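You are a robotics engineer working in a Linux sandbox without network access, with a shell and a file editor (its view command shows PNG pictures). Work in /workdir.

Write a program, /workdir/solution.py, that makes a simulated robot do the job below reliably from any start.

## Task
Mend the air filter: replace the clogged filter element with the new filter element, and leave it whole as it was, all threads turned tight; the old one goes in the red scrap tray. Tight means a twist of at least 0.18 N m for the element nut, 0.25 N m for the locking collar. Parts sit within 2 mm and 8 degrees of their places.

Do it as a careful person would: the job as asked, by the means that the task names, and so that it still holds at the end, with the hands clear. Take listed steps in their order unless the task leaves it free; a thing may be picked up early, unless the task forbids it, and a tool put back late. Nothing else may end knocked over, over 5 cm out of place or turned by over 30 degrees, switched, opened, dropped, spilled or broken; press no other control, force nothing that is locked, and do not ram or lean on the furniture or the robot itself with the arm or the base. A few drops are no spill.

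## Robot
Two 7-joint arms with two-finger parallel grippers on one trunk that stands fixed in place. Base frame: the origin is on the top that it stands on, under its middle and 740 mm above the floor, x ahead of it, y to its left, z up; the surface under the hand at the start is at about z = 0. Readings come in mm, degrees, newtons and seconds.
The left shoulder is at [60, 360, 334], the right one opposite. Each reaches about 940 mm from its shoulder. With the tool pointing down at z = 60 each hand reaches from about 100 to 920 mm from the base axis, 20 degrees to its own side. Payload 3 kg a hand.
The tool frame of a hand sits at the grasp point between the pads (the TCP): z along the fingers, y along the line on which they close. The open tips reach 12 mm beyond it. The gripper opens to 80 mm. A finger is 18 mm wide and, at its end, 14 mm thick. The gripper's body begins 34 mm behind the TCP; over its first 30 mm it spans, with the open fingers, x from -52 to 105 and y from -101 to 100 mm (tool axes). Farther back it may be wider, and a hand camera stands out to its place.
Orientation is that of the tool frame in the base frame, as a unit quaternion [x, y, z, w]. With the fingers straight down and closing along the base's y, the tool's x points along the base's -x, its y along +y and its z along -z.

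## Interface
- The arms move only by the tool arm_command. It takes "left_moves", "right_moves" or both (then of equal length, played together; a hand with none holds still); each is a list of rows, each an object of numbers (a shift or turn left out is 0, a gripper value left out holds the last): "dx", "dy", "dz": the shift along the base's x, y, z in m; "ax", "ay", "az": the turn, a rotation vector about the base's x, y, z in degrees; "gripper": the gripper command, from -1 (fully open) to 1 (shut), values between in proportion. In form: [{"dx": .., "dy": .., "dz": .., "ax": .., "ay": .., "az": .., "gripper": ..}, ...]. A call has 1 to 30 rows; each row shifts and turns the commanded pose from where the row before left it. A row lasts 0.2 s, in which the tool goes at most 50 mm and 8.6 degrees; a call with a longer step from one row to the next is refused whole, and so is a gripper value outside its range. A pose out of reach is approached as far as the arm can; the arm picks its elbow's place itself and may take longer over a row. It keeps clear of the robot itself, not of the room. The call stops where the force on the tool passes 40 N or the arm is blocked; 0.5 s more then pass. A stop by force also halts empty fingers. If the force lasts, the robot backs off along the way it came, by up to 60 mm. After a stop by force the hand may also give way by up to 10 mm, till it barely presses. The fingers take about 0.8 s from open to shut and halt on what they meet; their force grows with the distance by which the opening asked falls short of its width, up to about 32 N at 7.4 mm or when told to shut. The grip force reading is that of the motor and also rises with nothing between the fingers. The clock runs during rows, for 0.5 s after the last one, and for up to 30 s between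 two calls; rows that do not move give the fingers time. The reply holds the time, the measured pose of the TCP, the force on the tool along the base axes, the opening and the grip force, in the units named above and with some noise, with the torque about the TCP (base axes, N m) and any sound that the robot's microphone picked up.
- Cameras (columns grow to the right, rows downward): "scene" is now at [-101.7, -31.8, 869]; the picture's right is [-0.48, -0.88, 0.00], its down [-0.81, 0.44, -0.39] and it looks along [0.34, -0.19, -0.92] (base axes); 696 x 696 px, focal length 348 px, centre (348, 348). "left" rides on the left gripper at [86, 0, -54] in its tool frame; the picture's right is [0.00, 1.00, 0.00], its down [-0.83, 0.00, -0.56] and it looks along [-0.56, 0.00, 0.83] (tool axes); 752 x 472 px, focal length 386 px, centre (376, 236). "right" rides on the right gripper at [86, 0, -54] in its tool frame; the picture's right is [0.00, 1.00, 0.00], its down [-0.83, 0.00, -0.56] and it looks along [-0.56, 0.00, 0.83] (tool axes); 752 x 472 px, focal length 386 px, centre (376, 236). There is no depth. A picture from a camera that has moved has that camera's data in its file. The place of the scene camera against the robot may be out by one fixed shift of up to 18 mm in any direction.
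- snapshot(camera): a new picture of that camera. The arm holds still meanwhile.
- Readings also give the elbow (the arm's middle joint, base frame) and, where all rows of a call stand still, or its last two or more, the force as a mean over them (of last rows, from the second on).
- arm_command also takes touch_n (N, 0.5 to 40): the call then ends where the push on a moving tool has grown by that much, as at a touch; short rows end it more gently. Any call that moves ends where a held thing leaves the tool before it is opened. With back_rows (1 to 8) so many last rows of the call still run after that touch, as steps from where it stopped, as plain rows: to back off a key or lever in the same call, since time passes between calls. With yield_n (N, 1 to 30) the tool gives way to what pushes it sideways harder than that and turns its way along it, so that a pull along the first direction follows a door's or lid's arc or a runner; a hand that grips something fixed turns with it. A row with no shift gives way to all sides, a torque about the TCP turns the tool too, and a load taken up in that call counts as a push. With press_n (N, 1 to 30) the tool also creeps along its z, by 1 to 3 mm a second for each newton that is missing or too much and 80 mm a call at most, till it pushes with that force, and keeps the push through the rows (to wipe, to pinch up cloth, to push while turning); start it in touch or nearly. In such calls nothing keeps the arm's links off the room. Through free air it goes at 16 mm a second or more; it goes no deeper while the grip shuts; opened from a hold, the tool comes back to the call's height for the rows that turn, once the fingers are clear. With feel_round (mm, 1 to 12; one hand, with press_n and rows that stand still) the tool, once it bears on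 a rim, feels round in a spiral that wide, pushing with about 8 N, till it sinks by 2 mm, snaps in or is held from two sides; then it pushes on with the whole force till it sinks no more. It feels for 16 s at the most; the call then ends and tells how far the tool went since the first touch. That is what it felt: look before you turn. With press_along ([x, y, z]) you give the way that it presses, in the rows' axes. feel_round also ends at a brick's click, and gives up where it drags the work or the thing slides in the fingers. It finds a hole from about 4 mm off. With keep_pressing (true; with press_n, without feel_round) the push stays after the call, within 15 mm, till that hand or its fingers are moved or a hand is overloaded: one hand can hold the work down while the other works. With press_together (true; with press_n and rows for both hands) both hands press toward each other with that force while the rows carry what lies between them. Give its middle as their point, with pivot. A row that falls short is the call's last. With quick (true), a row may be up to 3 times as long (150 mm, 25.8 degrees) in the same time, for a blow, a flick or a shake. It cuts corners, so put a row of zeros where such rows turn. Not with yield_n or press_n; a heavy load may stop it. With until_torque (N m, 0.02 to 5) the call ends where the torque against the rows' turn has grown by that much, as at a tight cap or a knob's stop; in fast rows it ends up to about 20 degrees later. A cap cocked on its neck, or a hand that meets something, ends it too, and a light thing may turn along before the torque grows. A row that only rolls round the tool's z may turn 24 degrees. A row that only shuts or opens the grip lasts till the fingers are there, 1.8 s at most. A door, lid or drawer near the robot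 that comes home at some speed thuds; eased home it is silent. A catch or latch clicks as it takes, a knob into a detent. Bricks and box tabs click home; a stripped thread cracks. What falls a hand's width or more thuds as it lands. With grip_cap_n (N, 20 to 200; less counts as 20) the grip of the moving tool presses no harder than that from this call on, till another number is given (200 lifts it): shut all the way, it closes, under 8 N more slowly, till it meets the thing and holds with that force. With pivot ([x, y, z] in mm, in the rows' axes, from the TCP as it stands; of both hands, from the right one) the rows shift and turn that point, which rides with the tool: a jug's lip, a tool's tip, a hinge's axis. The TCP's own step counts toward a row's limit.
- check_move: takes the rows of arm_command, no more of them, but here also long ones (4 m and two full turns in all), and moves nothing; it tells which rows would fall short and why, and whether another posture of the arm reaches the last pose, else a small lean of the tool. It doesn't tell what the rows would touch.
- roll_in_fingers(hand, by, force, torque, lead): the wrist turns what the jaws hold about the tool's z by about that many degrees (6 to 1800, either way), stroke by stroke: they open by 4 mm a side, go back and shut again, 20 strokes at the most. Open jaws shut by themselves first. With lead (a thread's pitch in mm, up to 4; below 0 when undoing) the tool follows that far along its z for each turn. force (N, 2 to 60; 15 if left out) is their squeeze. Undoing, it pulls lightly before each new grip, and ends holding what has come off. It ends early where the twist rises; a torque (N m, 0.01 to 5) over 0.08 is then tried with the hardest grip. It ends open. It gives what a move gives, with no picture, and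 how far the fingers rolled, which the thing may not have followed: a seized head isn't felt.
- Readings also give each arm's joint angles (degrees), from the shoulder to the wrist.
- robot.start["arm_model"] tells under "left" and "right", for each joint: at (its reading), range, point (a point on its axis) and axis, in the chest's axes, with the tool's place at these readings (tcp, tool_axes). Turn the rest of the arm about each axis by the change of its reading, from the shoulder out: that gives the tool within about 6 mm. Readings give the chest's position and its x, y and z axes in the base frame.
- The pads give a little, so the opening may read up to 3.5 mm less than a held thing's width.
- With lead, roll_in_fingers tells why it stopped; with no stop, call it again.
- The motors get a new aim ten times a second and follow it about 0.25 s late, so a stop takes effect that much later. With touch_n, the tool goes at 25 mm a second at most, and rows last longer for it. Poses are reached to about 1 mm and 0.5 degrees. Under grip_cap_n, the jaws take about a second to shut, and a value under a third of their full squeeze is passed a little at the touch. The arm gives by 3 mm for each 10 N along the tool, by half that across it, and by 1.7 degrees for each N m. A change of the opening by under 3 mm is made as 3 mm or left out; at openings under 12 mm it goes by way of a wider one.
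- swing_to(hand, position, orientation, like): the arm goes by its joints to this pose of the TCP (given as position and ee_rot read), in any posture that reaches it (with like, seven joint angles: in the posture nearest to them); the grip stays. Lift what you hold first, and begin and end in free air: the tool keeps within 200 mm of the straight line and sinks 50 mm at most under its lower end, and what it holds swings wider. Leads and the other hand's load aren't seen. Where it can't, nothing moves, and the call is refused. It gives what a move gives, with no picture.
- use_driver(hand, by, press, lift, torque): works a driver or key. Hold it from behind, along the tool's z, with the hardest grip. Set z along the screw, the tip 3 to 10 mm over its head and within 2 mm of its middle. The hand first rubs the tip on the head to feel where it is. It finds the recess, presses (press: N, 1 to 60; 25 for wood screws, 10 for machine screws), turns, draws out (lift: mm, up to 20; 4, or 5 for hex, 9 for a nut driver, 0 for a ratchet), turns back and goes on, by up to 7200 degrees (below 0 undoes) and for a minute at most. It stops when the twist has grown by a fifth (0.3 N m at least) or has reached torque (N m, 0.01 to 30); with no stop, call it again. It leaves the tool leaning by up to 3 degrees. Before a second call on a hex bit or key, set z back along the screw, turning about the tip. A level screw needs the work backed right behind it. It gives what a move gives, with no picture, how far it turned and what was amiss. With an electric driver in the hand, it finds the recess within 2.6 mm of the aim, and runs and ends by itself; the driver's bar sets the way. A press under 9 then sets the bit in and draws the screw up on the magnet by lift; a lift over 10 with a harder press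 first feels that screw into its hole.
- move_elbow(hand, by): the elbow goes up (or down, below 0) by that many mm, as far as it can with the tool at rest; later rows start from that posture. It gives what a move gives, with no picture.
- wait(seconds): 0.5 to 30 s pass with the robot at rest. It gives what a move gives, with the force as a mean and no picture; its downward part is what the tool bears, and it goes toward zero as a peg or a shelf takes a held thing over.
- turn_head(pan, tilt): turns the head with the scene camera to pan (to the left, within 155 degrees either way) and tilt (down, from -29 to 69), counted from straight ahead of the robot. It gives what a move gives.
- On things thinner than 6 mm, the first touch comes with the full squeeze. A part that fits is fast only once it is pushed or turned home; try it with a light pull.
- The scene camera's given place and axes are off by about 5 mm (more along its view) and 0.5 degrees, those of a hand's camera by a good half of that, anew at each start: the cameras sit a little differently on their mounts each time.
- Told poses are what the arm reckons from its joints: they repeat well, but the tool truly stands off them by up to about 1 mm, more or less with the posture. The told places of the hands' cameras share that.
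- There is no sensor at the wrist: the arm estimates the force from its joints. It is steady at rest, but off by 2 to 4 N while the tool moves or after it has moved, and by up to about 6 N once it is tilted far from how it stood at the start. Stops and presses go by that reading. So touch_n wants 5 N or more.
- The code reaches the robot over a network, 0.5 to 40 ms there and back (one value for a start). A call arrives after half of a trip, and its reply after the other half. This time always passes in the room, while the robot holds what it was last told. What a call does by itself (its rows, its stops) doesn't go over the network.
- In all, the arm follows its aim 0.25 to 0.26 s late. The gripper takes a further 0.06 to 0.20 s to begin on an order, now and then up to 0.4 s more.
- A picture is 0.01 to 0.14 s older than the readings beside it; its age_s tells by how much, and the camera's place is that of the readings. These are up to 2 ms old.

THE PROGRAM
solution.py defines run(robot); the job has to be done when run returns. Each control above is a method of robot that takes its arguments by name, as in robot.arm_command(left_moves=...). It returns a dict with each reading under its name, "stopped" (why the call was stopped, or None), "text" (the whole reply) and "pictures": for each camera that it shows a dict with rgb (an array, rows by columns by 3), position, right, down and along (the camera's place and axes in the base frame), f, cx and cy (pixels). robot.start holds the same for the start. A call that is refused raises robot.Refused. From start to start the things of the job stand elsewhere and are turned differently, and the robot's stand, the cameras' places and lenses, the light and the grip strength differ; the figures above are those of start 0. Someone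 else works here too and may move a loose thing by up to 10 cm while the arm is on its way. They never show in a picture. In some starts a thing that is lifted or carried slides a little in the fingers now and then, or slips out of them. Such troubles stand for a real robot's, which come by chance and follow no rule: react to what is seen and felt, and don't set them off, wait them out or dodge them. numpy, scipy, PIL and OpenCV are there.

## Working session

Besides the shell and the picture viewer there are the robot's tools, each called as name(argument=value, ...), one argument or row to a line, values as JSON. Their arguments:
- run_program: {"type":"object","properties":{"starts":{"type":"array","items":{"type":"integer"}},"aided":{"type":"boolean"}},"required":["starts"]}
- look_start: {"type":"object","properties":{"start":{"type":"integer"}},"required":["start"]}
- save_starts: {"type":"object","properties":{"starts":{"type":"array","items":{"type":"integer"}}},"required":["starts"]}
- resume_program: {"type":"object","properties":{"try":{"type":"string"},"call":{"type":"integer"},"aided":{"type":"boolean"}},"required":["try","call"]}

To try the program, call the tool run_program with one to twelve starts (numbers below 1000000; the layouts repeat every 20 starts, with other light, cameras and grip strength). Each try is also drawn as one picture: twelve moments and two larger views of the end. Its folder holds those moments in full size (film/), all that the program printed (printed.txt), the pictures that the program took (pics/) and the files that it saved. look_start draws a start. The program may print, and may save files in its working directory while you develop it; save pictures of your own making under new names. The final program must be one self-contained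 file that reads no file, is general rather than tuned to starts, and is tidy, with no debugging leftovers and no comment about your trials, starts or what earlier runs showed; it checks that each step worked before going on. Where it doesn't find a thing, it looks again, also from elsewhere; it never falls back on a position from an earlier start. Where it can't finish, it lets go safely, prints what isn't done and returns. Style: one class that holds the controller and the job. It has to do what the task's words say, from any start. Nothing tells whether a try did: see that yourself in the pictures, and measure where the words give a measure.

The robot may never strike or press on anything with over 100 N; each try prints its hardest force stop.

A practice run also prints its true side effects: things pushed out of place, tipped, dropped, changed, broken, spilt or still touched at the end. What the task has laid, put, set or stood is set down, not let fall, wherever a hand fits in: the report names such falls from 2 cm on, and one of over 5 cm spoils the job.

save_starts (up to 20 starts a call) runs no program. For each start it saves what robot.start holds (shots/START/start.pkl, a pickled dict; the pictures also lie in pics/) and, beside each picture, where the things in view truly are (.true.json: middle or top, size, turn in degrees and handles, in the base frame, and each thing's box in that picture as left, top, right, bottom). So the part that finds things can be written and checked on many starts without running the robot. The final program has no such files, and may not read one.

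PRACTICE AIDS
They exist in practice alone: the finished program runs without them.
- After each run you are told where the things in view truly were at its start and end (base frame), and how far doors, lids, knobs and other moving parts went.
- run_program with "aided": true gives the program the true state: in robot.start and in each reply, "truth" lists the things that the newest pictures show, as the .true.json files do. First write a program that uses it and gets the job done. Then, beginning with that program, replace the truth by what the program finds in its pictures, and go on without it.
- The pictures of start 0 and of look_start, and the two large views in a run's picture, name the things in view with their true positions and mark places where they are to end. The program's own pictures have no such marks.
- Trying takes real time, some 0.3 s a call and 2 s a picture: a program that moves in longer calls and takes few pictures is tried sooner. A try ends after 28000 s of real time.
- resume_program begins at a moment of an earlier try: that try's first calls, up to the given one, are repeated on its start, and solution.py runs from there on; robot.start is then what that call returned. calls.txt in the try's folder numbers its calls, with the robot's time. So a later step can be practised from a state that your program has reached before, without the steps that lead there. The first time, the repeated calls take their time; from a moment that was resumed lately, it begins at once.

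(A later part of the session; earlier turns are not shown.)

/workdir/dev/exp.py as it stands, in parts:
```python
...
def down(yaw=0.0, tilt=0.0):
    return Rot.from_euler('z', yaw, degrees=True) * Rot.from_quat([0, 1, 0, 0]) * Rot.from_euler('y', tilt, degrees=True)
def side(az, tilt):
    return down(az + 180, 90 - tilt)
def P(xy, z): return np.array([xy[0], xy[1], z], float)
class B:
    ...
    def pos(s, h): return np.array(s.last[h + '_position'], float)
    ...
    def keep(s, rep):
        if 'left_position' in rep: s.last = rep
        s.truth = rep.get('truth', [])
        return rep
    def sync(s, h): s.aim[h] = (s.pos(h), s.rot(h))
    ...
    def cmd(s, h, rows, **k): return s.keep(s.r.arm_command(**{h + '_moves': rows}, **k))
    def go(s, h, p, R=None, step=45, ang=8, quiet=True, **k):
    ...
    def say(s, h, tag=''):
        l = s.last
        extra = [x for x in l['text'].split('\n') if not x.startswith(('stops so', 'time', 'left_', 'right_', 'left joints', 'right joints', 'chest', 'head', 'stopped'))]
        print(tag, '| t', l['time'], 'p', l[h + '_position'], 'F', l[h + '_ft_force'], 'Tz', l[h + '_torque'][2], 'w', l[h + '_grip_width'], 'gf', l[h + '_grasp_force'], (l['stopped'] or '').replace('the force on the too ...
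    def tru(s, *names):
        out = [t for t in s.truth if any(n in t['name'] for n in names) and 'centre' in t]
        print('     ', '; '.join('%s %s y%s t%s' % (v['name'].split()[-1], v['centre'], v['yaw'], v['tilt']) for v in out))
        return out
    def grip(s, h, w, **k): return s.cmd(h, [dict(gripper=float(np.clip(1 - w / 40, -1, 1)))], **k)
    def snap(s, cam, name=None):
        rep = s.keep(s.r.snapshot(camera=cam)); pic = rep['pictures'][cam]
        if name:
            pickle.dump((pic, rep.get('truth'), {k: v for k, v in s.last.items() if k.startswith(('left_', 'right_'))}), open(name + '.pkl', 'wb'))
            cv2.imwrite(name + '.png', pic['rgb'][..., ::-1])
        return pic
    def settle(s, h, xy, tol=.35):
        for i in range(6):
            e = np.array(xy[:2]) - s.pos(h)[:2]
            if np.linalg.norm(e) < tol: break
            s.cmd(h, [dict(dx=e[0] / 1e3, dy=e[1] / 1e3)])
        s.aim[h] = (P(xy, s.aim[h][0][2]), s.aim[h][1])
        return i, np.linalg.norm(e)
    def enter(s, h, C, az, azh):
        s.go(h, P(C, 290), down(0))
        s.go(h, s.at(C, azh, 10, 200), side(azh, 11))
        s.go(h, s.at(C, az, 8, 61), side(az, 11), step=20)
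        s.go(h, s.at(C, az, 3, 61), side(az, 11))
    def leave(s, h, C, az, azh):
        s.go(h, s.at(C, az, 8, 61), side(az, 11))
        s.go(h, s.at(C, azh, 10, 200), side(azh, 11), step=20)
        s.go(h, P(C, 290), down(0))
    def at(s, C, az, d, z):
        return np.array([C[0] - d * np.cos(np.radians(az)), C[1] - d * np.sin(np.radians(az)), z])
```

View /workdir/pics/a.png

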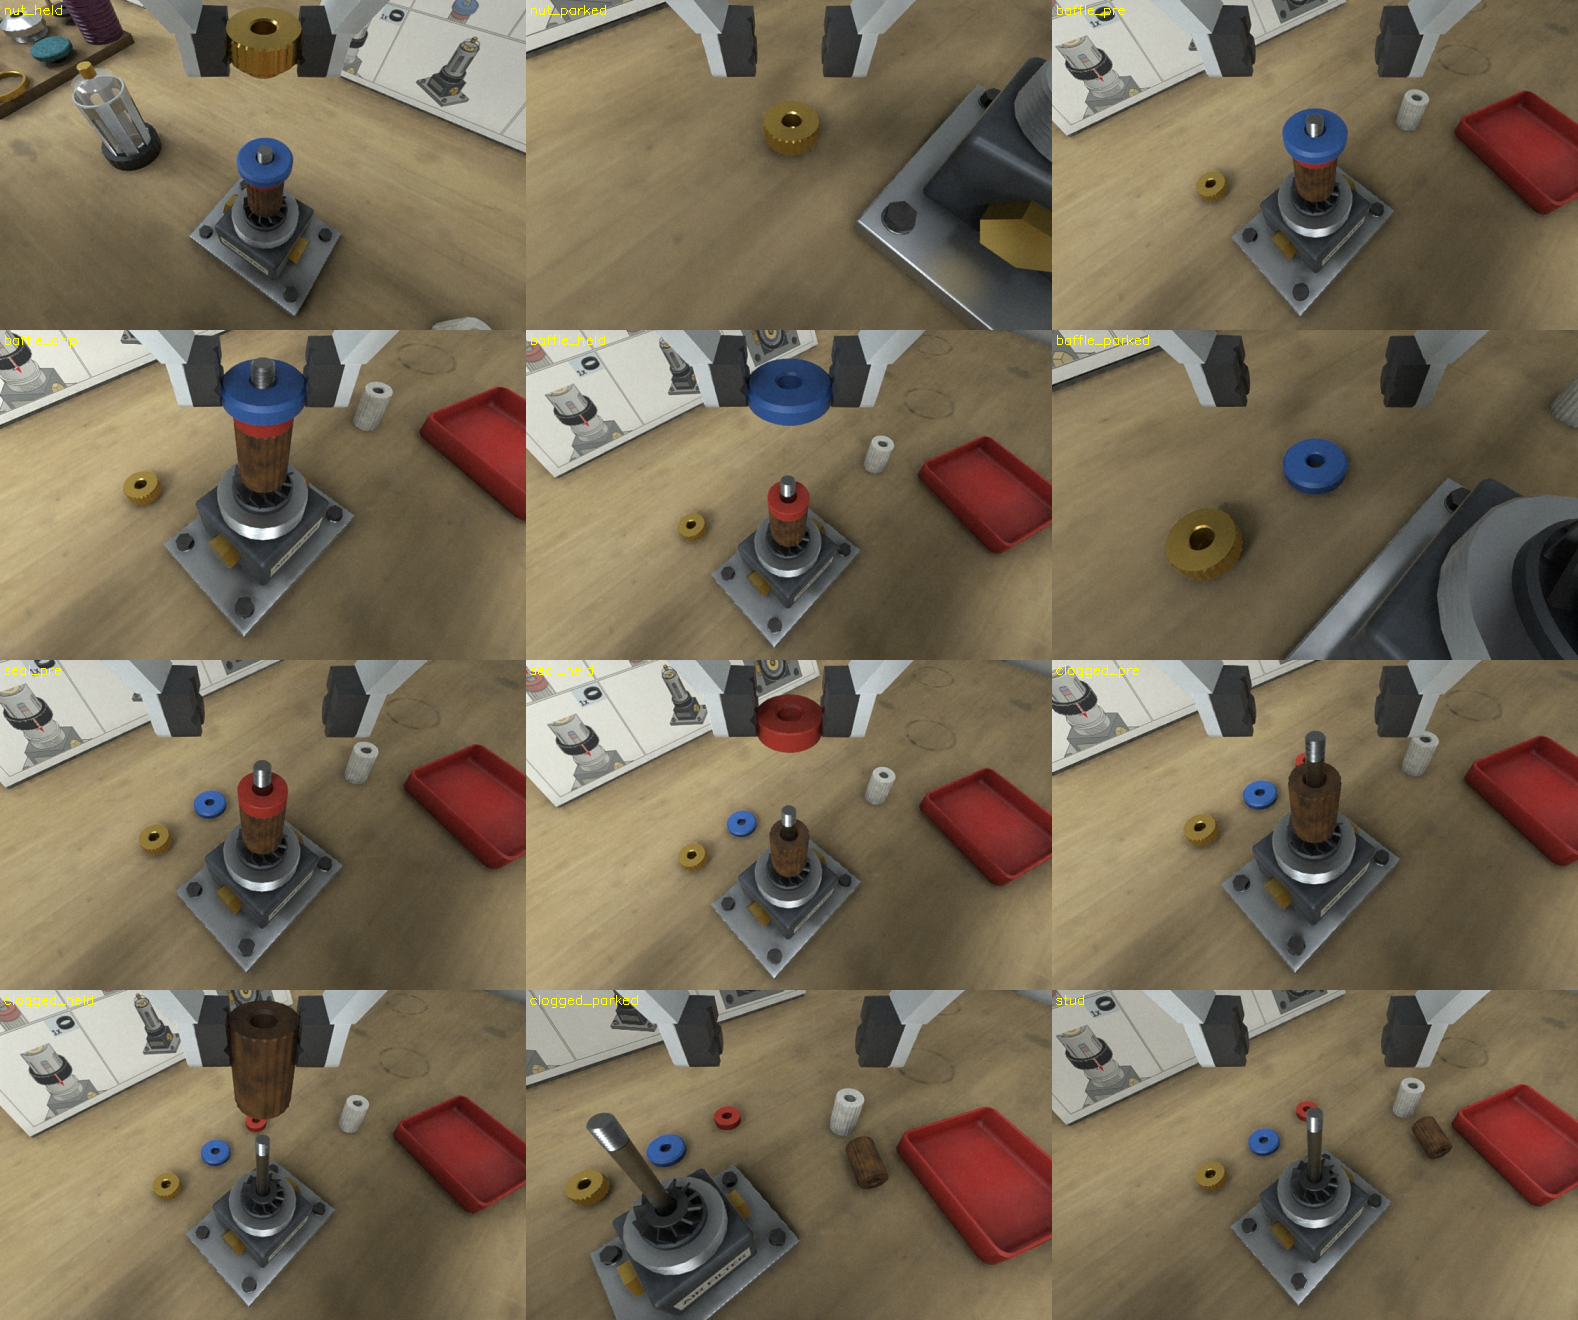

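```bash
cd /workdir; for r in 008 009 011 012; do echo "=== $r"; sed -n '/^def run/,$p' runs/${r}_start0/solution.py; done; ls runs/013_start0; sed -n '/^def run/,$p' runs/013_start0/solution.py
```

```text
=== 008
def run(robot):
    b = B(robot)
    h = 'left'; r = 'right'
    robot.snapshot(camera=h)
    b.go(h, [280, -40, 200], down(-45), grip=-0.1)
    b.go(h, [280, -40, 135], down(-45), step=10)
    b.snap(h, 'nut0')
    for i in range(4):
        rep = b.keep(robot.roll_in_fingers(hand=h, by=-720, force=30, lead=-1.25)); b.say(h, 'roll'); b.tru('nut', 'baffle')
        print(rep[h + '_joint angles'], rep[h + '_ee_rot'])
        if rep[h + '_grasp_force'] > 5: break
    b.snap(h, 'nut1')
=== 009
def run(robot):
    b = B(robot)
    h = 'left'; r = 'right'
    R = down(-45)
    C = np.array([280, -40.])
    def P(xy, z): return [xy[0], xy[1], z]
    def park(xy, z, name, w=50):
        b.go(h, P(b.pos(h), 190), step=8); b.snap(h, name + '_held'); b.tru(name)
        b.go(h, P(xy, 190), R); b.go(h, P(xy, z + 8), R, step=30); b.tru(name)
        b.go(h, P(xy, z - 4), R, step=2, touch_n=6); b.tru(name)
        b.grip(h, w); b.tru(name)
        b.go(h, P(xy, z + 40), R); b.snap(h, name + '_parked'); b.go(h, P(xy, 190), R)
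    def take(xy, z, name, w=45):
        b.go(h, P(xy, z + 40), R, grip=1 - w / 40); b.snap(h, name + '_pre')
        b.go(h, P(xy, z), R, step=8); b.grip(h, 0); b.snap(h, name + '_grip'); b.tru(name)
    spots = dict(nut=(370, 0), baffle=(370, -60), seal=(370, -120))
    park(spots['nut'], 13, 'nut')
    take(C, 127, 'baffle'); park(spots['baffle'], 13, 'baffle')
    take(C, 119.5, 'seal'); park(spots['seal'], 13.5, 'seal')
    take(C, 103, 'clogged'); park((184, -244), 37, 'clogged')
    b.go(h, P(C, 170), R); b.snap(h, 'stud')
    b.go(h, P((280, -10), 140), down(-90, -20)); b.snap(h, 'stud2')
    b.go(h, P(C, 190), R)
=== 011
def run(robot):
    b = B(robot)
    h = 'left'; r = 'right'
    robot.snapshot(camera=h)
    b.keep(robot.wait(seconds=0.5))
    for i in range(3):
        rep = b.keep(robot.roll_in_fingers(hand=h, by=1800, force=20, lead=1.25, torque=0.25)); b.say(h, 'roll'); b.tru('nut', 'baffle')
        print(rep[h + '_joint angles'], rep[h + '_ee_rot'], [k for k in rep if not k.startswith(('left_', 'right_'))])
        if 'rolled: 1800' not in rep['text']: break
    for tq in (0.25, 0.35, 0.45, 0.6, 0.8, 1.2):
        rep = b.keep(robot.roll_in_fingers(hand=h, by=180, force=30, lead=1.25, torque=tq)); b.say(h, 'roll %s' % tq); b.tru('nut', 'baffle')
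=== 012
def run(robot):
    b = B(robot)
    np.set_printoptions(precision=2, suppress=True)
    h = 'left'; r = 'right'
    b.go(r, [330, -480, 520], down(-20)); print(b.last['right_joint angles'], b.last['right_elbow'])
    cp = b.pos(h); cR = b.rot(h)
    def rel(p, R=None, step=45, tag='', **k):
        nonlocal cp, cR
        d = np.array(p, float) - cp
        rv = np.zeros(3) if R is None else (R * cR.inv()).as_rotvec(degrees=True)
        n = int(max(1, np.ceil(np.linalg.norm(d) / step), np.ceil(np.linalg.norm(rv) / 8)))
        row = dict(dx=d[0] / n / 1e3, dy=d[1] / n / 1e3, dz=d[2] / n / 1e3, ax=rv[0] / n, ay=rv[1] / n, az=rv[2] / n)
        b.cmd(h, [row] * n, **k)
        cp = np.array(p, float); cR = R or cR
        print(tag, cp, b.pos(h) - cp, (b.rot(h) * cR.inv()).as_rotvec(degrees=True), b.last['left_ft_force'], b.last['stopped'] or '')
    rel([280, -40, 300], down(-45))
    rel([280, -40, 250]); rel([280, -40, 250]); rel([280, -40, 250])
    for i in range(5): rel([280, -40, 248 - 2 * i])
    for i in range(6): rel([280.4 + .4 * i, -40, 240])
    for i in range(4): rel([282 - .5 * i, -40, 240])
    rel([280, -40, 220], step=2); rel([280, -40, 200], step=2, touch_n=6); rel([280, -40, 200])
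    rel([300, 100, 200]); rel([280, -40, 200]); rel([300, -140, 200]); rel([280, -40, 200])
    rel([280, -40, 300])
    rel([260, 120, 300], down(-135)); b.snap(h, 'm0')
    rel([240, 0, 300], down(-180)); b.snap(h, 'm1')
    rel([220, 0, 350], down(-180, -25)); b.snap(h, 'm2')
    b.snap('scene', 'sc')
calls.txt
film
film.png
pics
printed.txt
solution.py
def run(robot):
    b = B(robot)
    h = 'left'
    C = np.array([t['centre'] for t in robot.start['truth'] if t['name'] == 'locking collar'][0])
    b.go('right', [430, -360, 600], down(0)); print(b.last['right_joint angles'], b.last['right_elbow'])
    b.go(h, [C[0] + 40, C[1] + 100, 330], down(-90))
    R = side(-95, 14)
    rep = b.keep(robot.swing_to(hand=h, position=[C[0] + 5, C[1] + 60, 200], orientation=list(R.as_quat()), like=[20, 35, 10, 150, 115, 75, -10]))
    print(b.last['left_joint angles'], b.last['left_elbow'])
    def at(az, d, z=59):
        a = np.radians(az)
        return [C[0] - d * np.cos(a), C[1] - d * np.sin(a), z]
    b.go(h, at(-95, 60), side(-95, 14))
    b.go(h, at(-95, 2), side(-95, 14), step=10)
    print(b.last['left_joint angles'], b.last['left_elbow'])
    print(robot.check_move(left_moves=[dict(az=5)] * 12)['text'])
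    print(robot.check_move(left_moves=[dict(az=-5)] * 12)['text'])
    b.go(h, at(-75, 2), side(-75, 14), step=10)
    robot.snapshot(camera=h)
    b.grip(h, 0)
    def T():
        b.keep(robot.wait(seconds=0.5))
        l = b.last; z = b.rot(h).apply([0, 0, 1])
        y = [t['yaw'] for t in l['truth'] if 'collar' in t['name']]
        print('az %.1f' % np.degrees(np.arctan2(z[1], z[0])), l[h + '_torque'], l[h + '_ft_force'], y, l.get('heard', ''))
    T()
    for i in range(16):
        piv = C - b.pos(h); piv[2] = 0
        b.cmd(h, [dict(az=-1)] * 2, pivot=list(piv))
        if b.last['stopped'] or 'heard' in b.last: b.say(h)
        T()
    b.grip(h, 80); T()
```

```bash
cd /workdir; sed -n '/^def run/,$p' runs/007_start0/solution.py; tail -20 runs/007_start0/printed.txt | cut -c1-250; head -5 runs/007_start0/calls.txt; wc -l runs/*/calls.txt
```

```text
def run(robot):
    b = B(robot)
    h = 'left'; r = 'right'
    b.cmd(h, [dict(dz=-0.001)] * 6, touch_n=6); b.say(h, 'lower'); b.tru('collar')
    b.grip(h, 80); b.tru('collar')
    b.go(h, [262, 10, 70], side(-70, 14))
    b.go(h, [280, 60, 220], side(-90, 14))
    rep = b.keep(robot.swing_to(hand=h, position=[280, 0, 280], orientation=list(down(-45).as_quat()), like=[50, -20, 0, 150, 0, 50, 0]))
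    print(b.last['left_joint angles'])
    b.go(r, [280, -200, 300], down(90))
    b.go(r, [280, -240, 150], down(90, -30))
    b.go(h, [280, -40, 200], down(-45))
    b.go(h, [280, -40, 152], down(-45), step=10)
    b.grip(h, 0)
    b.snap(r, 'r0'); b.snap(h, 'l0')
    for i in range(4):
        b.go(h, b.pos(h) + [0, 0, 4], step=2); b.tru('collar', 'guard', 'bowl')
    b.snap(r, 'r1')
    b.go(h, [280, -40, 260], step=5); b.tru('collar', 'guard', 'bowl')
    b.snap(r, 'r2'); b.snap(h, 'l2')
    b.go(h, [280, 140, 260], step=20); b.tru('collar', 'guard', 'bowl')
    b.go(h, [280, 140, 115], step=20); b.tru('collar', 'guard', 'bowl')
    b.go(h, [280, 140, 90], step=2, touch_n=6); b.tru('collar', 'guard', 'bowl')
    b.grip(h, 80); b.tru('collar', 'guard', 'bowl')
    b.go(h, [280, 140, 250], step=20)
    b.go(r, [280, -135, 100], down(90, -25))
    b.snap(r, 'r3')
    b.go(r, [280, -135, 150], down(90, -25))
    b.snap(r, 'r4')
    b.go(r, [280, -200, 300], down(90))
    b.go(h, [280, -40, 200], down(-45))
    b.snap(h, 'l3')
    for t in robot.snapshot(camera=h)['truth']: print(t)
go [280 140 250] | t 221.7 p [279.4, 140.6, 250.2] F [-0.7, -1.8, 0.0] T [0.17, -0.14, -0.11] w 79.7 gf 0.1 
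go [ 280 -135  100] | t 222.4 p [282.4, -214.6, 216.1] F [0.4, -1.9, 1.6] T [0.23, 0.04, 0.27] w 80.0 gf 0.3 
go [ 280 -135  150] | t 223.2 p [283.9, -205.0, 209.7] F [-0.9, -3.8, 1.1] T [0.36, -0.05, 0.11] w 80.0 gf 0.1 
go [ 280 -200  300] | t 224.5 p [279.2, -200.9, 299.9] F [-1.2, -2.0, -1.2] T [0.34, -0.21, 0.08] w 80.0 gf 0.1 
go [280 -40 200] | t 226.2 p [279.7, -40.2, 200.0] F [-0.5, -0.9, 0.5] T [0.06, -0.01, -0.02] w 79.7 gf 0.0 
{'name': 'swirl ring', 'centre': [280.0, -40.0, 65.0], 'size': [31.0, 29.0, 9.0], 'yaw': -90.0, 'tilt': 0, 'foot_top_z': [61.0, 70.0]}
{'name': 'new filter element', 'centre': [292.0, -195.0, 18.0], 'size': [24.0, 23.0, 36.0], 'yaw': 57.0, 'tilt': 0, 'foot_top_z': [0.0, 36.0]}
{'name': 'element seal', 'centre': [280.0, -40.0, 110.0], 'size': [24.0, 24.0, 8.0], 'yaw': -90.0, 'tilt': 0, 'foot_top_z': [106.0, 114.0]}
{'name': 'baffle disc', 'centre': [280.0, -40.0, 118.0], 'size': [31.0, 29.0, 8.0], 'yaw': -90.0, 'tilt': 0, 'foot_top_z': [114.0, 122.0]}
{'name': 'clear filter bowl', 'centre': [281.0, 139.0, 55.0], 'size': [49.0, 49.0, 109.0], 'yaw': -90.0, 'tilt': 0, 'foot_top_z': [0.0, 109.0]}
{'name': 'slotted guard', 'centre': [280.0, 140.0, 44.0], 'size': [50.0, 50.0, 80.0], 'yaw': -90.0, 'tilt': 0, 'foot_top_z': [4.0, 84.0]}
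{'name': 'element nut', 'centre': [280.0, -40.0, 129.0], 'size': [26.0, 25.0, 15.0], 'yaw': -90.0, 'tilt': 0, 'foot_top_z': [122.0, 137.0]}
{'name': 'locking collar', 'centre': [280.0, 139.0, 9.0], 'size': [59.0, 59.0, 17.0], 'yaw': -81.0, 'tilt': 0, 'foot_top_z': [0.0, 17.0]}
{'name': 'clogged filter element', 'centre': [280.0, -40.0, 88.0], 'size': [24.0, 23.0, 36.0], 'yaw': -90.0, 'tilt': 0, 'foot_top_z': [70.0, 106.0]}
{'name': 'scrap', 'top': [184.0, -244.0, 4.0], 'size': [94.0, 104.0], 'yaw': -109.0}
{'name': 'red scrap tray', 'centre': [184.0, -244.0, 11.0], 'size': [100.0, 110.0, 22.0], 'yaw': -109.0, 'tilt': 0, 'foot_top_z': [0.0, 22.0]}
{'name': 'filter leaflet', 'centre': [618.0, -143.0, 133.0], 'size': [420.0, 193.0, 265.0], 'yaw': -92.0, 'tilt': 0, 'foot_top_z': [0.0, 265.0]}
{'name': 'fleece disc', 'centre': [322.0, 345.0, 30.0], 'size': [51.0, 51.0, 13.0], 'yaw': -90.0, 'tilt': 0, 'foot_top_z': [23.0, 36.0]}
{'name': 'exhaust ring', 'centre': [246.0, 341.0, 20.0], 'size': [57.0, 57.0, 8.0], 'yaw': -90.0, 'tilt': 0, 'foot_top_z': [16.0, 24.0]}
{'name': 'ribbed grip', 'centre': [398.0, 345.0, 54.0], 'size': [57.0, 57.0, 76.0], 'yaw': -90.0, 'tilt': 0, 'foot_top_z': [16.0, 92.0]}
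1 3.0 s arm_command
2 6.4 s swing_to
3 7.8 s arm_command
4 9.5 s arm_command
5 9.5 s snapshot
   26 runs/002_start0/calls.txt
   46 runs/003_start0/calls.txt
  102 runs/004_start0/calls.txt
  123 runs/005_start0/calls.txt
  136 runs/006_start0/calls.txt
  150 runs/007_start0/calls.txt
  156 runs/008_start0/calls.txt
  215 runs/009_start0/calls.txt
  281 runs/010_start0/calls.txt
  290 runs/011_start0/calls.txt
   35 runs/012_start0/calls.txt
   45 runs/013_start0/calls.txt
    2 runs/013_start2/calls.txt
   31 runs/014_start2/calls.txt
 1638 total
```

```bash
cd /workdir; cat dev/exp.py > solution.py; cat >> solution.py <<'EOF'

def run(robot):
    b = B(robot); h = 'left'
    T = {t['name']: t for t in robot.start['truth']}
    C = np.array(T['locking collar']['centre'][:2])
    b.go('right', [430, -360, 600], down(0))
    b.go(h, P(C, 350), down(0))
    a0, a1 = -115, -65
    b.enter(h, C, a0, -130); b.snap(h)
    def arc(a, e, z, d=3, **k):
        n = int(np.ceil(abs(e - a) / 8))
        way = [(b.at(C, x, d, z), side(x, 11)) for x in np.linspace(a, e, n + 1)[1:]]
        rows, end = b.rows(h, way, 45, 8.5)
        rep = b.cmd(h, rows, **k); b.aim[h] = end
        return rep
    turned = 0
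    for i in range(40):
        z = 61 + 1.5 * turned / 360
        b.grip(h, 0); arc(a0, a1, z); turned += a1 - a0
        if i % 5 == 0: b.say(h, 'stroke %d' % i); b.tru('collar')
        if turned > 950:
            z0 = b.pos(h)[2]
            rep = b.cmd(h, [dict(dz=.001)] * 4, touch_n=6)
            b.say(h, 'pull %d' % turned)
            b.sync(h); b.aim[h] = (b.aim[h][0], side(a1, 11))
            b.go(h, b.at(C, a1, 3, z), step=1)
            if not rep['stopped']: break
        b.grip(h, 72); arc(a1, a0, z)
    b.grip(h, 80); b.tru('collar')
    b.leave(h, C, a1, -130)
    R = down(-45)
    b.go(h, P(C, 200), R); b.go(h, P(C, 152), R, step=10); b.grip(h, 0); b.say(h, 'bowl')
    b.go(h, P(C, 260), R, step=6); b.snap(h, 'stack_held'); b.tru('collar', 'guard', 'bowl')
    S = (260, 150)
    b.go(h, P(S, 260), R, step=25); b.go(h, P(S, 104), R, step=25); b.go(h, P(S, 90), R, step=2, touch_n=6); b.grip(h, 70)
    b.go(h, P(S, 260), R); b.snap(h, 'stack_parked'); b.tru('collar', 'guard', 'bowl')
    b.go(h, P(C, 260), R); b.grip(h, 45); b.go(h, P(C, 170), R);  b.snap(h, 'nut_pre'); b.go(h, P(C, 135), R, step=10)
    for i in range(4):
        rep = b.keep(robot.roll_in_fingers(hand=h, by=-1080, force=30, lead=-1.25)); b.say(h, 'roll'); b.tru('nut')
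        if 'come off' in rep['text']: break
    b.sync(h)
    def park(xy, z, name, w=50, R=R):
        b.go(h, P(b.pos(h), 190), step=8); b.go(h, P(xy, 190), R); b.go(h, P(xy, z + 8), R, step=30); b.snap(h, name + '_held'); b.tru(name)
        b.go(h, P(xy, z - 6), R, step=2, touch_n=6)
        b.grip(h, w); b.tru(name)
        b.go(h, P(xy, 190), R)
    def take(xy, z, name, w=45, gw=0, **k):
        b.grip(h, w); b.go(h, P(xy, z + 25), R); b.settle(h, xy); b.snap(h, name + '_pre')
        b.go(h, P(xy, z), R, step=8); b.grip(h, gw, **k); b.say(h, 'grip ' + name); b.tru(name)
    park((420, 40), 13, 'nut')
    take(C, 127, 'baffle'); park((420, -20), 13, 'baffle')
    take(C, 119.5, 'seal', gw=0, grip_cap_n=20); park((420, -80), 13.5, 'seal')
    take(C, 103, 'clogged'); park((184, -244), 37, 'clogged', R=down(-90))
    b.go(h, P(C, 190), R); b.snap(h, 'stud')
EOF
```

```text
(no output)
```

run_program(
  starts=[0],
  aided=true,
)

```text
start 0: the program ran to its end; ended at 375 s after 176 calls; force stops 0; side effects: none; picture: runs/015_start0/film.png
truly, at the start (base frame, mm): new filter element middle [292.0, -195.0, 18.0], turned 57.0 degrees; clear filter bowl middle [280.0, -40.0, 111.0], turned -90.0 degrees; slotted guard middle [280.0, -40.0, 100.0], turned -90.0 degrees; element nut middle [280.0, -40.0, 129.0], turned -90.0 degrees; locking collar middle [280.0, -40.0, 58.0], turned -90.0 degrees; scrap top [184.0, -244.0, 4.0], turned -109.0 degrees; filter leaflet middle [618.0, -143.0, 133.0], turned -92.0 degrees
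truly, at the end (base frame, mm): swirl ring middle [280.0, -40.0, 66.0], turned -90.0 degrees; new filter element middle [292.0, -195.0, 18.0], turned 57.0 degrees; element seal middle [420.0, -81.0, 4.0], turned -73.0 degrees; baffle disc middle [419.0, -20.0, 4.0], turned -90.0 degrees; clear filter bowl middle [261.0, 152.0, 55.0], turned -89.0 degrees; slotted guard middle [260.0, 152.0, 44.0], turned -89.0 degrees; element nut middle [420.0, 40.0, 8.0], turned -81.0 degrees; locking collar middle [260.0, 152.0, 9.0], turned -66.0 degrees; clogged filter element middle [189.0, -233.0, 22.0], turned -127.0 degrees; scrap top [184.0, -244.0, 4.0], turned -109.0 degrees; red scrap tray middle [184.0, -244.0, 11.0], turned -109.0 degrees; filter leaflet middle [618.0, -143.0, 133.0], turned -92.0 degrees; fleece disc middle [322.0, 345.0, 30.0], turned -90.0 degrees; exhaust ring middle [246.0, 341.0, 20.0], turned -90.0 degrees; ribbed grip middle [398.0, 345.0, 54.0], turned -90.0 degrees
 0.0, 333.9]
chest axes: [[1.0, 0.0, 0.0], [0.0, 1.0, 0.0], [0.0, 0.0, 1.0]]
head pan, tilt: [-28.5, 67.1]
go [ 184. -244.   45.] | t 362.7 p [189.1, -233.7, 100.9] F [-1.2, -1.5, -0.1] Tz 0.05 w 23.0 gf 18.8  left hand out of reach, approached as far as the arm can: row 4 (row 4: the arm would meet the robot's body; short by 27.0 mm and 0.0 degrees)
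      element [189.0, -233.0, 86.0] y-128.0 t0
time: 371.0
left_position: [189.1, -233.6, 99.7]
left_ee_rot: [0.665, 0.747, -0.003, -0.001]
left_ft_force: [-0.9, -2.1, -0.1]
left_torque: [0.23, -0.06, 0.06]
left_grip_width: 23.0
left_grasp_force: 18.7
left_joint angles: [49.5, 33.4, 28.8, 113.7, -24.6, 38.8, 10.4]
left_elbow: [182.0, 156.2, 557.9]
right_position: [429.6, -360.2, 599.7]
right_ee_rot: [0.001, 1.0, 0.0, 0.0]
right_ft_force: [-1.9, -2.2, 1.1]
right_torque: [0.26, -0.24, 0.14]
right_grip_width: 80.0
right_grasp_force: 0.1
right_joint angles: [-14.5, -29.2, 9.5, 107.4, 4.8, 101.5, -5.2]
right_elbow: [-17.0, -326.1, 649.9]
left joints allow a turn about the tool's z of: [100.0, 0.0]
chest position: [-0.2, 0.0, 333.9]
chest axes: [[1.0, 0.0, 0.0], [0.0, 1.0, 0.0], [0.0, 0.0, 1.0]]
head pan, tilt: [-28.5, 67.1]
go [ 184. -244.   31.] | t 371.0 p [189.1, -233.6, 99.7] F [-0.9, -2.1, -0.1] Tz 0.06 w 23.0 gf 18.7 
      element [189.0, -233.0, 22.0] y-127.0 t0
time: 373.3
left_position: [185.7, -241.0, 162.1]
left_ee_rot: [0.665, 0.747, -0.003, -0.001]
left_ft_force: [-1.2, -1.5, -0.3]
left_torque: [0.17, -0.07, -0.04]
left_grip_width: 50.2
left_grasp_force: 0.0
left_joint angles: [47.5, 27.6, 32.4, 112.4, -20.0, 45.5, 7.8]
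left_elbow: [168.0, 177.0, 581.9]
left hand out of reach, approached as far as the arm can: row 3 (row 3: the arm would meet the other arm; short by 28.0 mm and 0.0 degrees)
right_position: [429.6, -360.2, 599.7]
right_ee_rot: [0.001, 1.0, 0.0, 0.0]
right_ft_force: [-2.0, -2.0, 0.9]
right_torque: [0.25, -0.25, 0.14]
right_grip_width: 80.0
right_grasp_force: 0.0
right_joint angles: [-14.5, -29.2, 9.5, 107.4, 4.8, 101.5, -5.2]
right_elbow: [-17.0, -326.1, 649.9]
left joints allow a turn about the tool's z of: [120.0, 0.0]
chest position: [-0.2, 0.0, 333.9]
chest axes: [[1.0, 0.0, 0.0], [0.0, 1.0, 0.0], [0.0, 0.0, 1.0]]
head pan, tilt: [-28.5, 67.1]
go [ 184. -244.  190.] | t 373.3 p [185.7, -241.0, 162.1] F [-1.2, -1.5, -0.3] Tz -0.04 w 50.2 gf 0.0  left hand out of reach, approached as far as the arm can: row 3 (row 3: the arm would meet the other arm; short by 28.0 mm and 0.0 degrees)
```

```bash
cd /workdir; grep -v '^\(left_\|right_\|chest\|head\|time\|left joints\)' runs/015_start0/printed.txt | cut -c1-230 | head -60; awk 'NR%8==0' runs/015_start0/calls.txt | tr '\n' ';'; grep roll runs/015_start0/calls.txt
```

```text
stroke 0 | t 13.7 p [279.3, -38.3, 60.8] F [0.4, -3.3, 2.4] Tz 0.1 w 58.2 gf 32.7 
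      collar [280.0, -40.0, 59.0] y-40.0 t0
stroke 5 | t 45.3 p [279.3, -38.2, 61.8] F [-2.2, -2.1, 1.0] Tz 0.43 w 57.9 gf 32.2 
      collar [280.0, -40.0, 60.0] y-149.0 t0
stroke 10 | t 77.4 p [279.1, -37.9, 63.1] F [-1.1, 0.8, 2.7] Tz 0.29 w 57.6 gf 32.0 
      collar [280.0, -40.0, 61.0] y103.0 t0
stroke 15 | t 110.2 p [279.1, -38.1, 63.8] F [-0.5, 0.4, 1.9] Tz 0.13 w 57.9 gf 31.7 
      collar [280.0, -40.0, 62.0] y-5.0 t0
pull 1000 | t 136.8 p [279.2, -38.1, 64.2] F [-2.2, -0.6, 1.6] Tz 0.19 w 57.6 gf 31.4 stopped in row 3 (left hand): changed by as much as was asked
stroke 20 | t 144.3 p [278.7, -37.7, 64.6] F [0.8, -1.8, 1.9] Tz 0.34 w 58.2 gf 31.5 
      collar [280.0, -40.0, 63.0] y-115.0 t0
pull 1050 | t 145.2 p [278.7, -37.7, 64.6] F [-0.1, -2.3, 1.9] Tz 0.34 w 58.2 gf 31.8 stopped in row 2 (left hand): changed by as much as was asked
pull 1100 | t 153.4 p [277.4, -37.3, 69.4] F [-2.5, -1.3, 0.1] Tz 0.15 w 58.2 gf 32.3 
      collar [280.0, -40.0, 63.0] y-65.0 t0
bowl | t 166.7 p [280.9, -40.3, 152.7] F [-1.2, -0.5, 4.5] Tz -0.05 w 37.8 gf 31.8 
      bowl [280.0, -38.0, 217.0] y-89.0 t0; guard [280.0, -39.0, 207.0] y-89.0 t0; collar [280.0, -39.0, 165.0] y-65.0 t0
go [260. 150.  90.] | t 176.5 p [261.6, 150.5, 97.0] F [-0.7, -1.2, -0.1] Tz 0.08 w 37.8 gf 32.4 stopped in row 5 (left hand): changed by as much as was asked
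      bowl [261.0, 152.0, 55.0] y-89.0 t0; guard [260.0, 152.0, 44.0] y-89.0 t0; collar [260.0, 152.0, 9.0] y-66.0 t0
roll | t 258.2 p [279.9, -39.8, 136.9] F [-1.3, -1.3, 0.2] Tz 0.11 w 39.4 gf 0.2  fingers rolled: -970.0 strokes: 6
      nut [280.0, -40.0, 133.0] y168.0 t0
roll | t 301.8 p [280.6, -39.2, 143.7] F [-2.6, -1.2, -1.5] Tz -0.04 w 24.3 gf 32.1 it has come off its thread and is still held fingers rolled: -550.0 strokes: 4
      nut [280.0, -40.0, 139.0] y-1.0 t0
      nut [420.0, 40.0, 16.0] y-81.0 t1
go [420.  40.   7.] | t 309.8 p [420.4, 39.5, 12.0] F [-0.7, -2.2, 1.6] Tz 0.03 w 24.3 gf 31.7 stopped in row 7 (left hand): changed by as much as was asked
      nut [420.0, 40.0, 8.0] y-81.0 t0
grip baffle | t 320.2 p [280.1, -40.4, 127.0] F [-1.1, -1.8, 1.4] Tz 0.25 w 29.4 gf 32.2 
      disc [280.0, -40.0, 118.0] y-90.0 t0
      disc [420.0, -20.0, 12.0] y-90.0 t0
go [420. -20.   7.] | t 327.3 p [419.5, -20.3, 12.9] F [-1.6, -1.2, 0.9] Tz -0.05 w 29.4 gf 32.4 stopped in row 7 (left hand): changed by as much as was asked
      disc [419.0, -20.0, 4.0] y-90.0 t0
grip seal | t 339.4 p [279.4, -39.9, 119.6] F [-1.4, -3.3, 1.2] Tz 0.07 w 23.4 gf 17.6 
      seal [280.0, -40.0, 110.0] y-90.0 t0
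      seal [420.0, -80.0, 12.0] y-73.0 t0
go [420.  -80.    7.5] | t 348.5 p [419.7, -80.0, 13.6] F [-1.7, -1.4, 1.7] Tz 0.01 w 22.1 gf 18.6 stopped in row 6 (left hand): changed by as much as was asked
      seal [420.0, -81.0, 4.0] y-73.0 t0
grip clogged | t 357.0 p [280.1, -40.7, 103.0] F [0.1, -2.6, 0.7] Tz 0.02 w 23.0 gf 18.6 
      element [280.0, -40.0, 88.0] y-90.0 t0
left hand out of reach, approached as far as the arm can: row 6 (row 6: the arm would meet the other arm; short by 31.0 mm and 6.0 degrees)
go [ 184. -244.  190.] | t 361.4 p [197.9, -216.6, 189.9] F [-0.4, -1.5, 0.6] Tz -0.03 w 23.0 gf 19.2  left hand out of reach, approached as far as the arm can: row 6 (row 6: the arm would meet the other arm; short by 31.0 mm and 
left hand out of reach, approached as far as the arm can: row 4 (row 4: the arm would meet the robot's body; short by 27.0 mm and 0.0 degrees)
go [ 184. -244.   45.] | t 362.7 p [189.1, -233.7, 100.9] F [-1.2, -1.5, -0.1] Tz 0.05 w 23.0 gf 18.8  left hand out of reach, approached as far as the arm can: row 4 (row 4: the arm would meet the robot's body; short by 27.0 mm a
      element [189.0, -233.0, 86.0] y-128.0 t0
go [ 184. -244.   31.] | t 371.0 p [189.1, -233.6, 99.7] F [-0.9, -2.1, -0.1] Tz 0.06 w 23.0 gf 18.7 
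      element [189.0, -233.0, 22.0] y-127.0 t0
left hand out of reach, approached as far as the arm can: row 3 (row 3: the arm would meet the other arm; short by 28.0 mm and 0.0 degrees)
go [ 184. -244.  190.] | t 373.3 p [185.7, -241.0, 162.1] F [-1.2, -1.5, -0.3] Tz -0.04 w 50.2 gf 0.0  left hand out of reach, approached as far as the arm can: row 3 (row 3: the arm would meet the other arm; short by 28.0 mm and 
8 11.6 s arm_command;16 24.7 s arm_command;24 37.0 s arm_command;32 49.6 s arm_command;40 62.7 s arm_command;48 75.5 s arm_command;56 89.1 s arm_command;64 101.9 s arm_command;72 114.7 s arm_command;80 127.2 s arm_command;88 139.0 s arm_command;96 150.2 s arm_command;104 163.5 s arm_command;112 177.7 s arm_command;120 258.2 s roll_in_fingers;128 312.2 s arm_command;136 322.3 s arm_command;144 332.0 s arm_command;152 337.7 s arm_command;160 350.9 s arm_command;168 361.4 s arm_command;176 375.2 s snapshot;120 258.2 s roll_in_fingers
121 301.8 s roll_in_fingers
```

```bash
cd /workdir; sed -i 's/        if bad and not rep\[.stopped.\]: print(rep\[.text.\])//' dev/exp.py; cat dev/exp.py > solution.py; cat >> solution.py <<'EOF'

def run(robot):
    b = B(robot); h = 'left'
    C = np.array([280, -40.]); R = down(-45); b.aim[h] = (b.pos(h), R)
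    def take(xy, z, name, w=45, gw=0, **k):
        b.grip(h, w); b.go(h, P(xy, 190), R); b.go(h, P(xy, z + 25), R); b.settle(h, xy); b.snap(h, name + '_pre')
        b.go(h, P(xy, z), R, step=8); b.grip(h, gw, **k); b.say(h, 'grip ' + name); b.tru(name)
        b.go(h, P(xy, 190), R)
    def tryit(name, zc, zf, offs):
        for off in offs:
            xy = C + off
            b.go(h, P(xy, zc + 8), R); b.settle(h, xy); b.snap(h)
            b.tru(name)
            st = b.go(h, P(xy, zc - 6), R, step=2, touch_n=6)
            if st:
                t0 = b.last['time']
                b.cmd(h, [dict()] * 2, press_n=8, feel_round=4); b.say(h, '  feel %s dt %.1f' % (off, b.last['time'] - t0)); b.tru(name)
                b.sync(h); b.aim[h] = (b.aim[h][0], R)
            else: print('  straight in', off)
            if off is not offs[-1]: b.go(h, P(b.pos(h), zc + 8), R, step=6)
        b.go(h, P(b.pos(h), zf - 4), R, step=2, touch_n=6); b.tru(name)
        b.grip(h, 45); b.tru(name); b.go(h, P(C, 190), R)
    take((292, -195), 33, 'new', grip_cap_n=200)
    tryit('new', 161, 103, [(2, 0), (-1.5, 2), (0, -3)])
    take((420, -81), 13.5, 'seal', grip_cap_n=20)
    tryit('seal', 141.5, 119.5, [(2, 0), (-1.5, 2)])
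    take((419, -20), 13.2, 'baffle', grip_cap_n=200)
    tryit('baffle', 141, 127, [(2, 0), (-1.5, 2)])
    take((420, 40), 13.2, 'nut')
    b.go(h, P(C, 150), R); b.settle(h, C); b.snap(h, 'nut_over'); b.tru('nut')
    b.go(h, P(C, 130), R, step=2, touch_n=6); b.tru('nut')
EOF
```

```text
(no output)
```

resume_program(
  try="015_start0",
  call=176,
  aided=true,
)

```text
start 0: the program ran to its end; ended at 529 s after 115 calls; force stops 0; side effects: lf nut is still touched; picture: runs/016_start0/film.png
truly, at the start (base frame, mm): new filter element middle [292.0, -195.0, 18.0], turned 57.0 degrees; clear filter bowl middle [280.0, -40.0, 111.0], turned -90.0 degrees; slotted guard middle [280.0, -40.0, 100.0], turned -90.0 degrees; element nut middle [280.0, -40.0, 129.0], turned -90.0 degrees; locking collar middle [280.0, -40.0, 58.0], turned -90.0 degrees; scrap top [184.0, -244.0, 4.0], turned -109.0 degrees; filter leaflet middle [618.0, -143.0, 133.0], turned -92.0 degrees
truly, at the end (base frame, mm): swirl ring middle [280.0, -41.0, 65.0], turned -89.0 degrees; new filter element middle [280.0, -40.0, 88.0], turned 61.0 degrees; element seal middle [280.0, -40.0, 110.0], turned -71.0 degrees; baffle disc middle [280.0, -40.0, 118.0], turned -89.0 degrees; clear filter bowl middle [261.0, 152.0, 55.0], turned -89.0 degrees; slotted guard middle [260.0, 152.0, 44.0], turned -89.0 degrees; element nut middle [280.0, -40.0, 135.0], turned -74.0 degrees; locking collar middle [260.0, 152.0, 9.0], turned -66.0 degrees; clogged filter element middle [189.0, -233.0, 22.0], turned -127.0 degrees; scrap top [184.0, -244.0, 4.0], turned -109.0 degrees; red scrap tray middle [184.0, -244.0, 11.0], turned -109.0 degrees; filter leaflet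 middle [618.0, -143.0, 133.0], turned -92.0 degrees; exhaust ring middle [246.0, 341.0, 20.0], turned -90.0 degrees; fleece disc middle [322.0, 345.0, 30.0], turned -90.0 degrees; ribbed grip middle [398.0, 345.0, 54.0], turned -90.0 degrees
 seal [280.0, -40.0, 110.0] y-72.0 t1
      seal [278.0, -37.0, 140.0] y-71.0 t1
go [278.5 -38.  135.5] | t 466.2 p [278.3, -37.7, 141.4] F [-0.7, -2.2, 1.3] Tz 0.06 w 22.7 gf 21.2 stopped in row 6 (left hand): changed by as much as was asked
  feel (-1.5, 2) dt 6.8 | t 473.0 p [280.5, -40.4, 119.3] F [-1.6, -1.5, 0.6] Tz -0.13 w 22.4 gf 21.2 stopped in row 2 (left hand): it sank and bears again, or is held from two sides the left tool went since the first touch: [2.5, -2.9, -22.1]
      seal [280.0, -40.0, 110.0] y-71.0 t1
go [280.5 -40.4 115.5] | t 474.0 p [280.7, -40.5, 119.3] F [-2.0, -2.0, 1.4] Tz -0.13 w 22.4 gf 21.0 stopped in row 2 (left hand): changed by as much as was asked
      seal [280.0, -40.0, 110.0] y-71.0 t1
      seal [280.0, -40.0, 110.0] y-71.0 t0
grip baffle | t 487.8 p [418.9, -20.5, 13.0] F [-1.3, -1.8, 1.1] Tz 0.12 w 29.8 gf 32.1 
      disc [419.0, -20.0, 4.0] y-90.0 t0
      disc [282.0, -40.0, 139.0] y-90.0 t0
go [282. -40. 135.] | t 496.5 p [282.0, -40.9, 140.3] F [-2.1, -1.3, 0.7] Tz -0.03 w 29.8 gf 31.7 stopped in row 6 (left hand): changed by as much as was asked
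  feel (2, 0) dt 4.3 | t 500.8 p [280.5, -39.9, 126.9] F [-1.0, -2.6, 2.1] Tz 0.04 w 29.8 gf 31.5 stopped in row 2 (left hand): it sank and bears again, or is held from two sides the left tool went since the first touch: [-1.3, 1.0, -13.2]
      disc [280.0, -40.0, 118.0] y-89.0 t1
      disc [278.0, -37.0, 140.0] y-89.0 t1
go [278.5 -38.  135. ] | t 504.6 p [278.9, -37.9, 141.0] F [-1.7, -1.0, 1.3] Tz 0.13 w 29.8 gf 32.3 stopped in row 6 (left hand): changed by as much as was asked
  feel (-1.5, 2) dt 3.5 | t 508.1 p [280.3, -39.7, 127.1] F [-0.2, -2.9, 1.1] Tz 0.13 w 29.8 gf 32.0 stopped in row 2 (left hand): it sank and bears again, or is held from two sides the left tool went since the first touch: [1.1, -0.8, -12.9]
      disc [280.0, -39.0, 118.0] y-89.0 t0
go [280.3 -39.7 123. ] | t 509.3 p [280.4, -39.9, 127.1] F [0.0, -2.9, 2.0] Tz 0.09 w 29.8 gf 32.1 stopped in row 3 (left hand): changed by as much as was asked
      disc [281.0, -40.0, 118.0] y-89.0 t0
      disc [280.0, -40.0, 118.0] y-89.0 t0
grip nut | t 523.6 p [419.7, 40.3, 12.9] F [-0.6, -2.1, 0.4] Tz 0.06 w 24.6 gf 32.2 
      nut [420.0, 40.0, 8.0] y-81.0 t0
      nut [281.0, -40.0, 144.0] y-81.0 t0
go [280. -40. 130.] | t 528.8 p [280.3, -40.1, 140.1] F [-0.9, -1.2, 1.5] Tz 0.07 w 24.3 gf 32.5 stopped in row 6 (left hand): changed by as much as was asked
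      nut [280.0, -40.0, 135.0] y-74.0 t0
```

```bash
cd /workdir; cut -c1-330 $(ls -d runs/*|tail -1)/printed.txt | head -70
```

```text
grip new | t 384.6 p [292.0, -195.2, 33.3] F [-1.0, -1.8, 0.6] Tz 0.1 w 23.0 gf 31.9 
      element [292.0, -196.0, 18.0] y57.0 t0
      element [282.0, -40.0, 154.0] y57.0 t0
go [282. -40. 155.] | t 389.9 p [281.7, -40.1, 160.4] F [-0.7, -1.1, 0.9] Tz 0.16 w 23.0 gf 32.1 stopped in row 6 (left hand): changed by as much as was asked
  feel (2, 0) dt 13.7 | t 403.6 p [280.7, -40.0, 103.4] F [-2.2, -0.8, 1.7] Tz 0.01 w 23.0 gf 32.0 stopped in row 2 (left hand): it sank and bears again, or is held from two sides the left tool went since the first touch: [0.2, -0.1, -0.3]
      element [281.0, -40.0, 88.0] y59.0 t0
      element [279.0, -38.0, 154.0] y59.0 t0
go [278.5 -38.  155. ] | t 409.0 p [278.9, -38.6, 159.9] F [-0.7, -1.9, -1.7] Tz -0.11 w 23.0 gf 31.6 stopped in row 7 (left hand): changed by as much as was asked
  feel (-1.5, 2) dt 8.2 | t 417.2 p [280.9, -39.8, 103.2] F [-1.3, -2.0, 0.8] Tz -0.03 w 23.0 gf 31.5 stopped in row 2 (left hand): it sank and bears again, or is held from two sides the left tool went since the first touch: [1.3, -0.6, -25.7]
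      element [281.0, -40.0, 88.0] y60.0 t0
      element [280.0, -43.0, 154.0] y60.0 t0
go [280. -43. 155.] | t 422.4 p [280.3, -43.0, 161.2] F [-1.2, -1.5, 1.0] Tz -0.05 w 23.0 gf 32.7 stopped in row 6 (left hand): changed by as much as was asked
  feel (0, -3) dt 7.0 | t 429.4 p [280.1, -40.0, 103.4] F [-1.6, -2.1, 1.3] Tz 0.03 w 23.0 gf 32.6 stopped in row 2 (left hand): it sank and bears again, or is held from two sides the left tool went since the first touch: [-0.2, 3.3, -57.9]
      element [280.0, -40.0, 88.0] y61.0 t1
go [280.1 -40.   99. ] | t 430.6 p [280.3, -40.2, 103.3] F [-1.6, -2.2, 2.3] Tz 0.02 w 23.0 gf 31.9 stopped in row 3 (left hand): changed by as much as was asked
      element [280.0, -40.0, 88.0] y61.0 t1
      element [280.0, -40.0, 88.0] y61.0 t0
grip seal | t 444.8 p [420.8, -81.1, 13.3] F [-1.5, -2.3, 1.0] Tz -0.08 w 20.5 gf 17.4 
      seal [420.0, -81.0, 4.0] y-72.0 t0
      seal [282.0, -40.0, 140.0] y-72.0 t0
go [282.  -40.  135.5] | t 453.9 p [281.3, -40.0, 139.9] F [-1.5, -4.1, 2.9] Tz 0.02 w 19.8 gf 18.3 stopped in row 7 (left hand): changed by as much as was asked
  feel (2, 0) dt 4.0 | t 457.9 p [280.9, -40.4, 119.6] F [-1.1, -2.0, 1.6] Tz -0.03 w 22.7 gf 20.9 stopped in row 2 (left hand): it sank and bears again, or is held from two sides the left tool went since the first touch: [-0.4, -0.2, -20.3]
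      seal [280.0, -40.0, 110.0] y-72.0 t1
      seal [278.0, -37.0, 140.0] y-71.0 t1
go [278.5 -38.  135.5] | t 466.2 p [278.3, -37.7, 141.4] F [-0.7, -2.2, 1.3] Tz 0.06 w 22.7 gf 21.2 stopped in row 6 (left hand): changed by as much as was asked
  feel (-1.5, 2) dt 6.8 | t 473.0 p [280.5, -40.4, 119.3] F [-1.6, -1.5, 0.6] Tz -0.13 w 22.4 gf 21.2 stopped in row 2 (left hand): it sank and bears again, or is held from two sides the left tool went since the first touch: [2.5, -2.9, -22.1]
      seal [280.0, -40.0, 110.0] y-71.0 t1
go [280.5 -40.4 115.5] | t 474.0 p [280.7, -40.5, 119.3] F [-2.0, -2.0, 1.4] Tz -0.13 w 22.4 gf 21.0 stopped in row 2 (left hand): changed by as much as was asked
      seal [280.0, -40.0, 110.0] y-71.0 t1
      seal [280.0, -40.0, 110.0] y-71.0 t0
grip baffle | t 487.8 p [418.9, -20.5, 13.0] F [-1.3, -1.8, 1.1] Tz 0.12 w 29.8 gf 32.1 
      disc [419.0, -20.0, 4.0] y-90.0 t0
      disc [282.0, -40.0, 139.0] y-90.0 t0
go [282. -40. 135.] | t 496.5 p [282.0, -40.9, 140.3] F [-2.1, -1.3, 0.7] Tz -0.03 w 29.8 gf 31.7 stopped in row 6 (left hand): changed by as much as was asked
  feel (2, 0) dt 4.3 | t 500.8 p [280.5, -39.9, 126.9] F [-1.0, -2.6, 2.1] Tz 0.04 w 29.8 gf 31.5 stopped in row 2 (left hand): it sank and bears again, or is held from two sides the left tool went since the first touch: [-1.3, 1.0, -13.2]
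      disc [280.0, -40.0, 118.0] y-89.0 t1
      disc [278.0, -37.0, 140.0] y-89.0 t1
go [278.5 -38.  135. ] | t 504.6 p [278.9, -37.9, 141.0] F [-1.7, -1.0, 1.3] Tz 0.13 w 29.8 gf 32.3 stopped in row 6 (left hand): changed by as much as was asked
  feel (-1.5, 2) dt 3.5 | t 508.1 p [280.3, -39.7, 127.1] F [-0.2, -2.9, 1.1] Tz 0.13 w 29.8 gf 32.0 stopped in row 2 (left hand): it sank and bears again, or is held from two sides the left tool went since the first touch: [1.1, -0.8, -12.9]
      disc [280.0, -39.0, 118.0] y-89.0 t0
go [280.3 -39.7 123. ] | t 509.3 p [280.4, -39.9, 127.1] F [0.0, -2.9, 2.0] Tz 0.09 w 29.8 gf 32.1 stopped in row 3 (left hand): changed by as much as was asked
      disc [281.0, -40.0, 118.0] y-89.0 t0
      disc [280.0, -40.0, 118.0] y-89.0 t0
grip nut | t 523.6 p [419.7, 40.3, 12.9] F [-0.6, -2.1, 0.4] Tz 0.06 w 24.6 gf 32.2 
      nut [420.0, 40.0, 8.0] y-81.0 t0
      nut [281.0, -40.0, 144.0] y-81.0 t0
go [280. -40. 130.] | t 528.8 p [280.3, -40.1, 140.1] F [-0.9, -1.2, 1.5] Tz 0.07 w 24.3 gf 32.5 stopped in row 6 (left hand): changed by as much as was asked
      nut [280.0, -40.0, 135.0] y-74.0 t0
```

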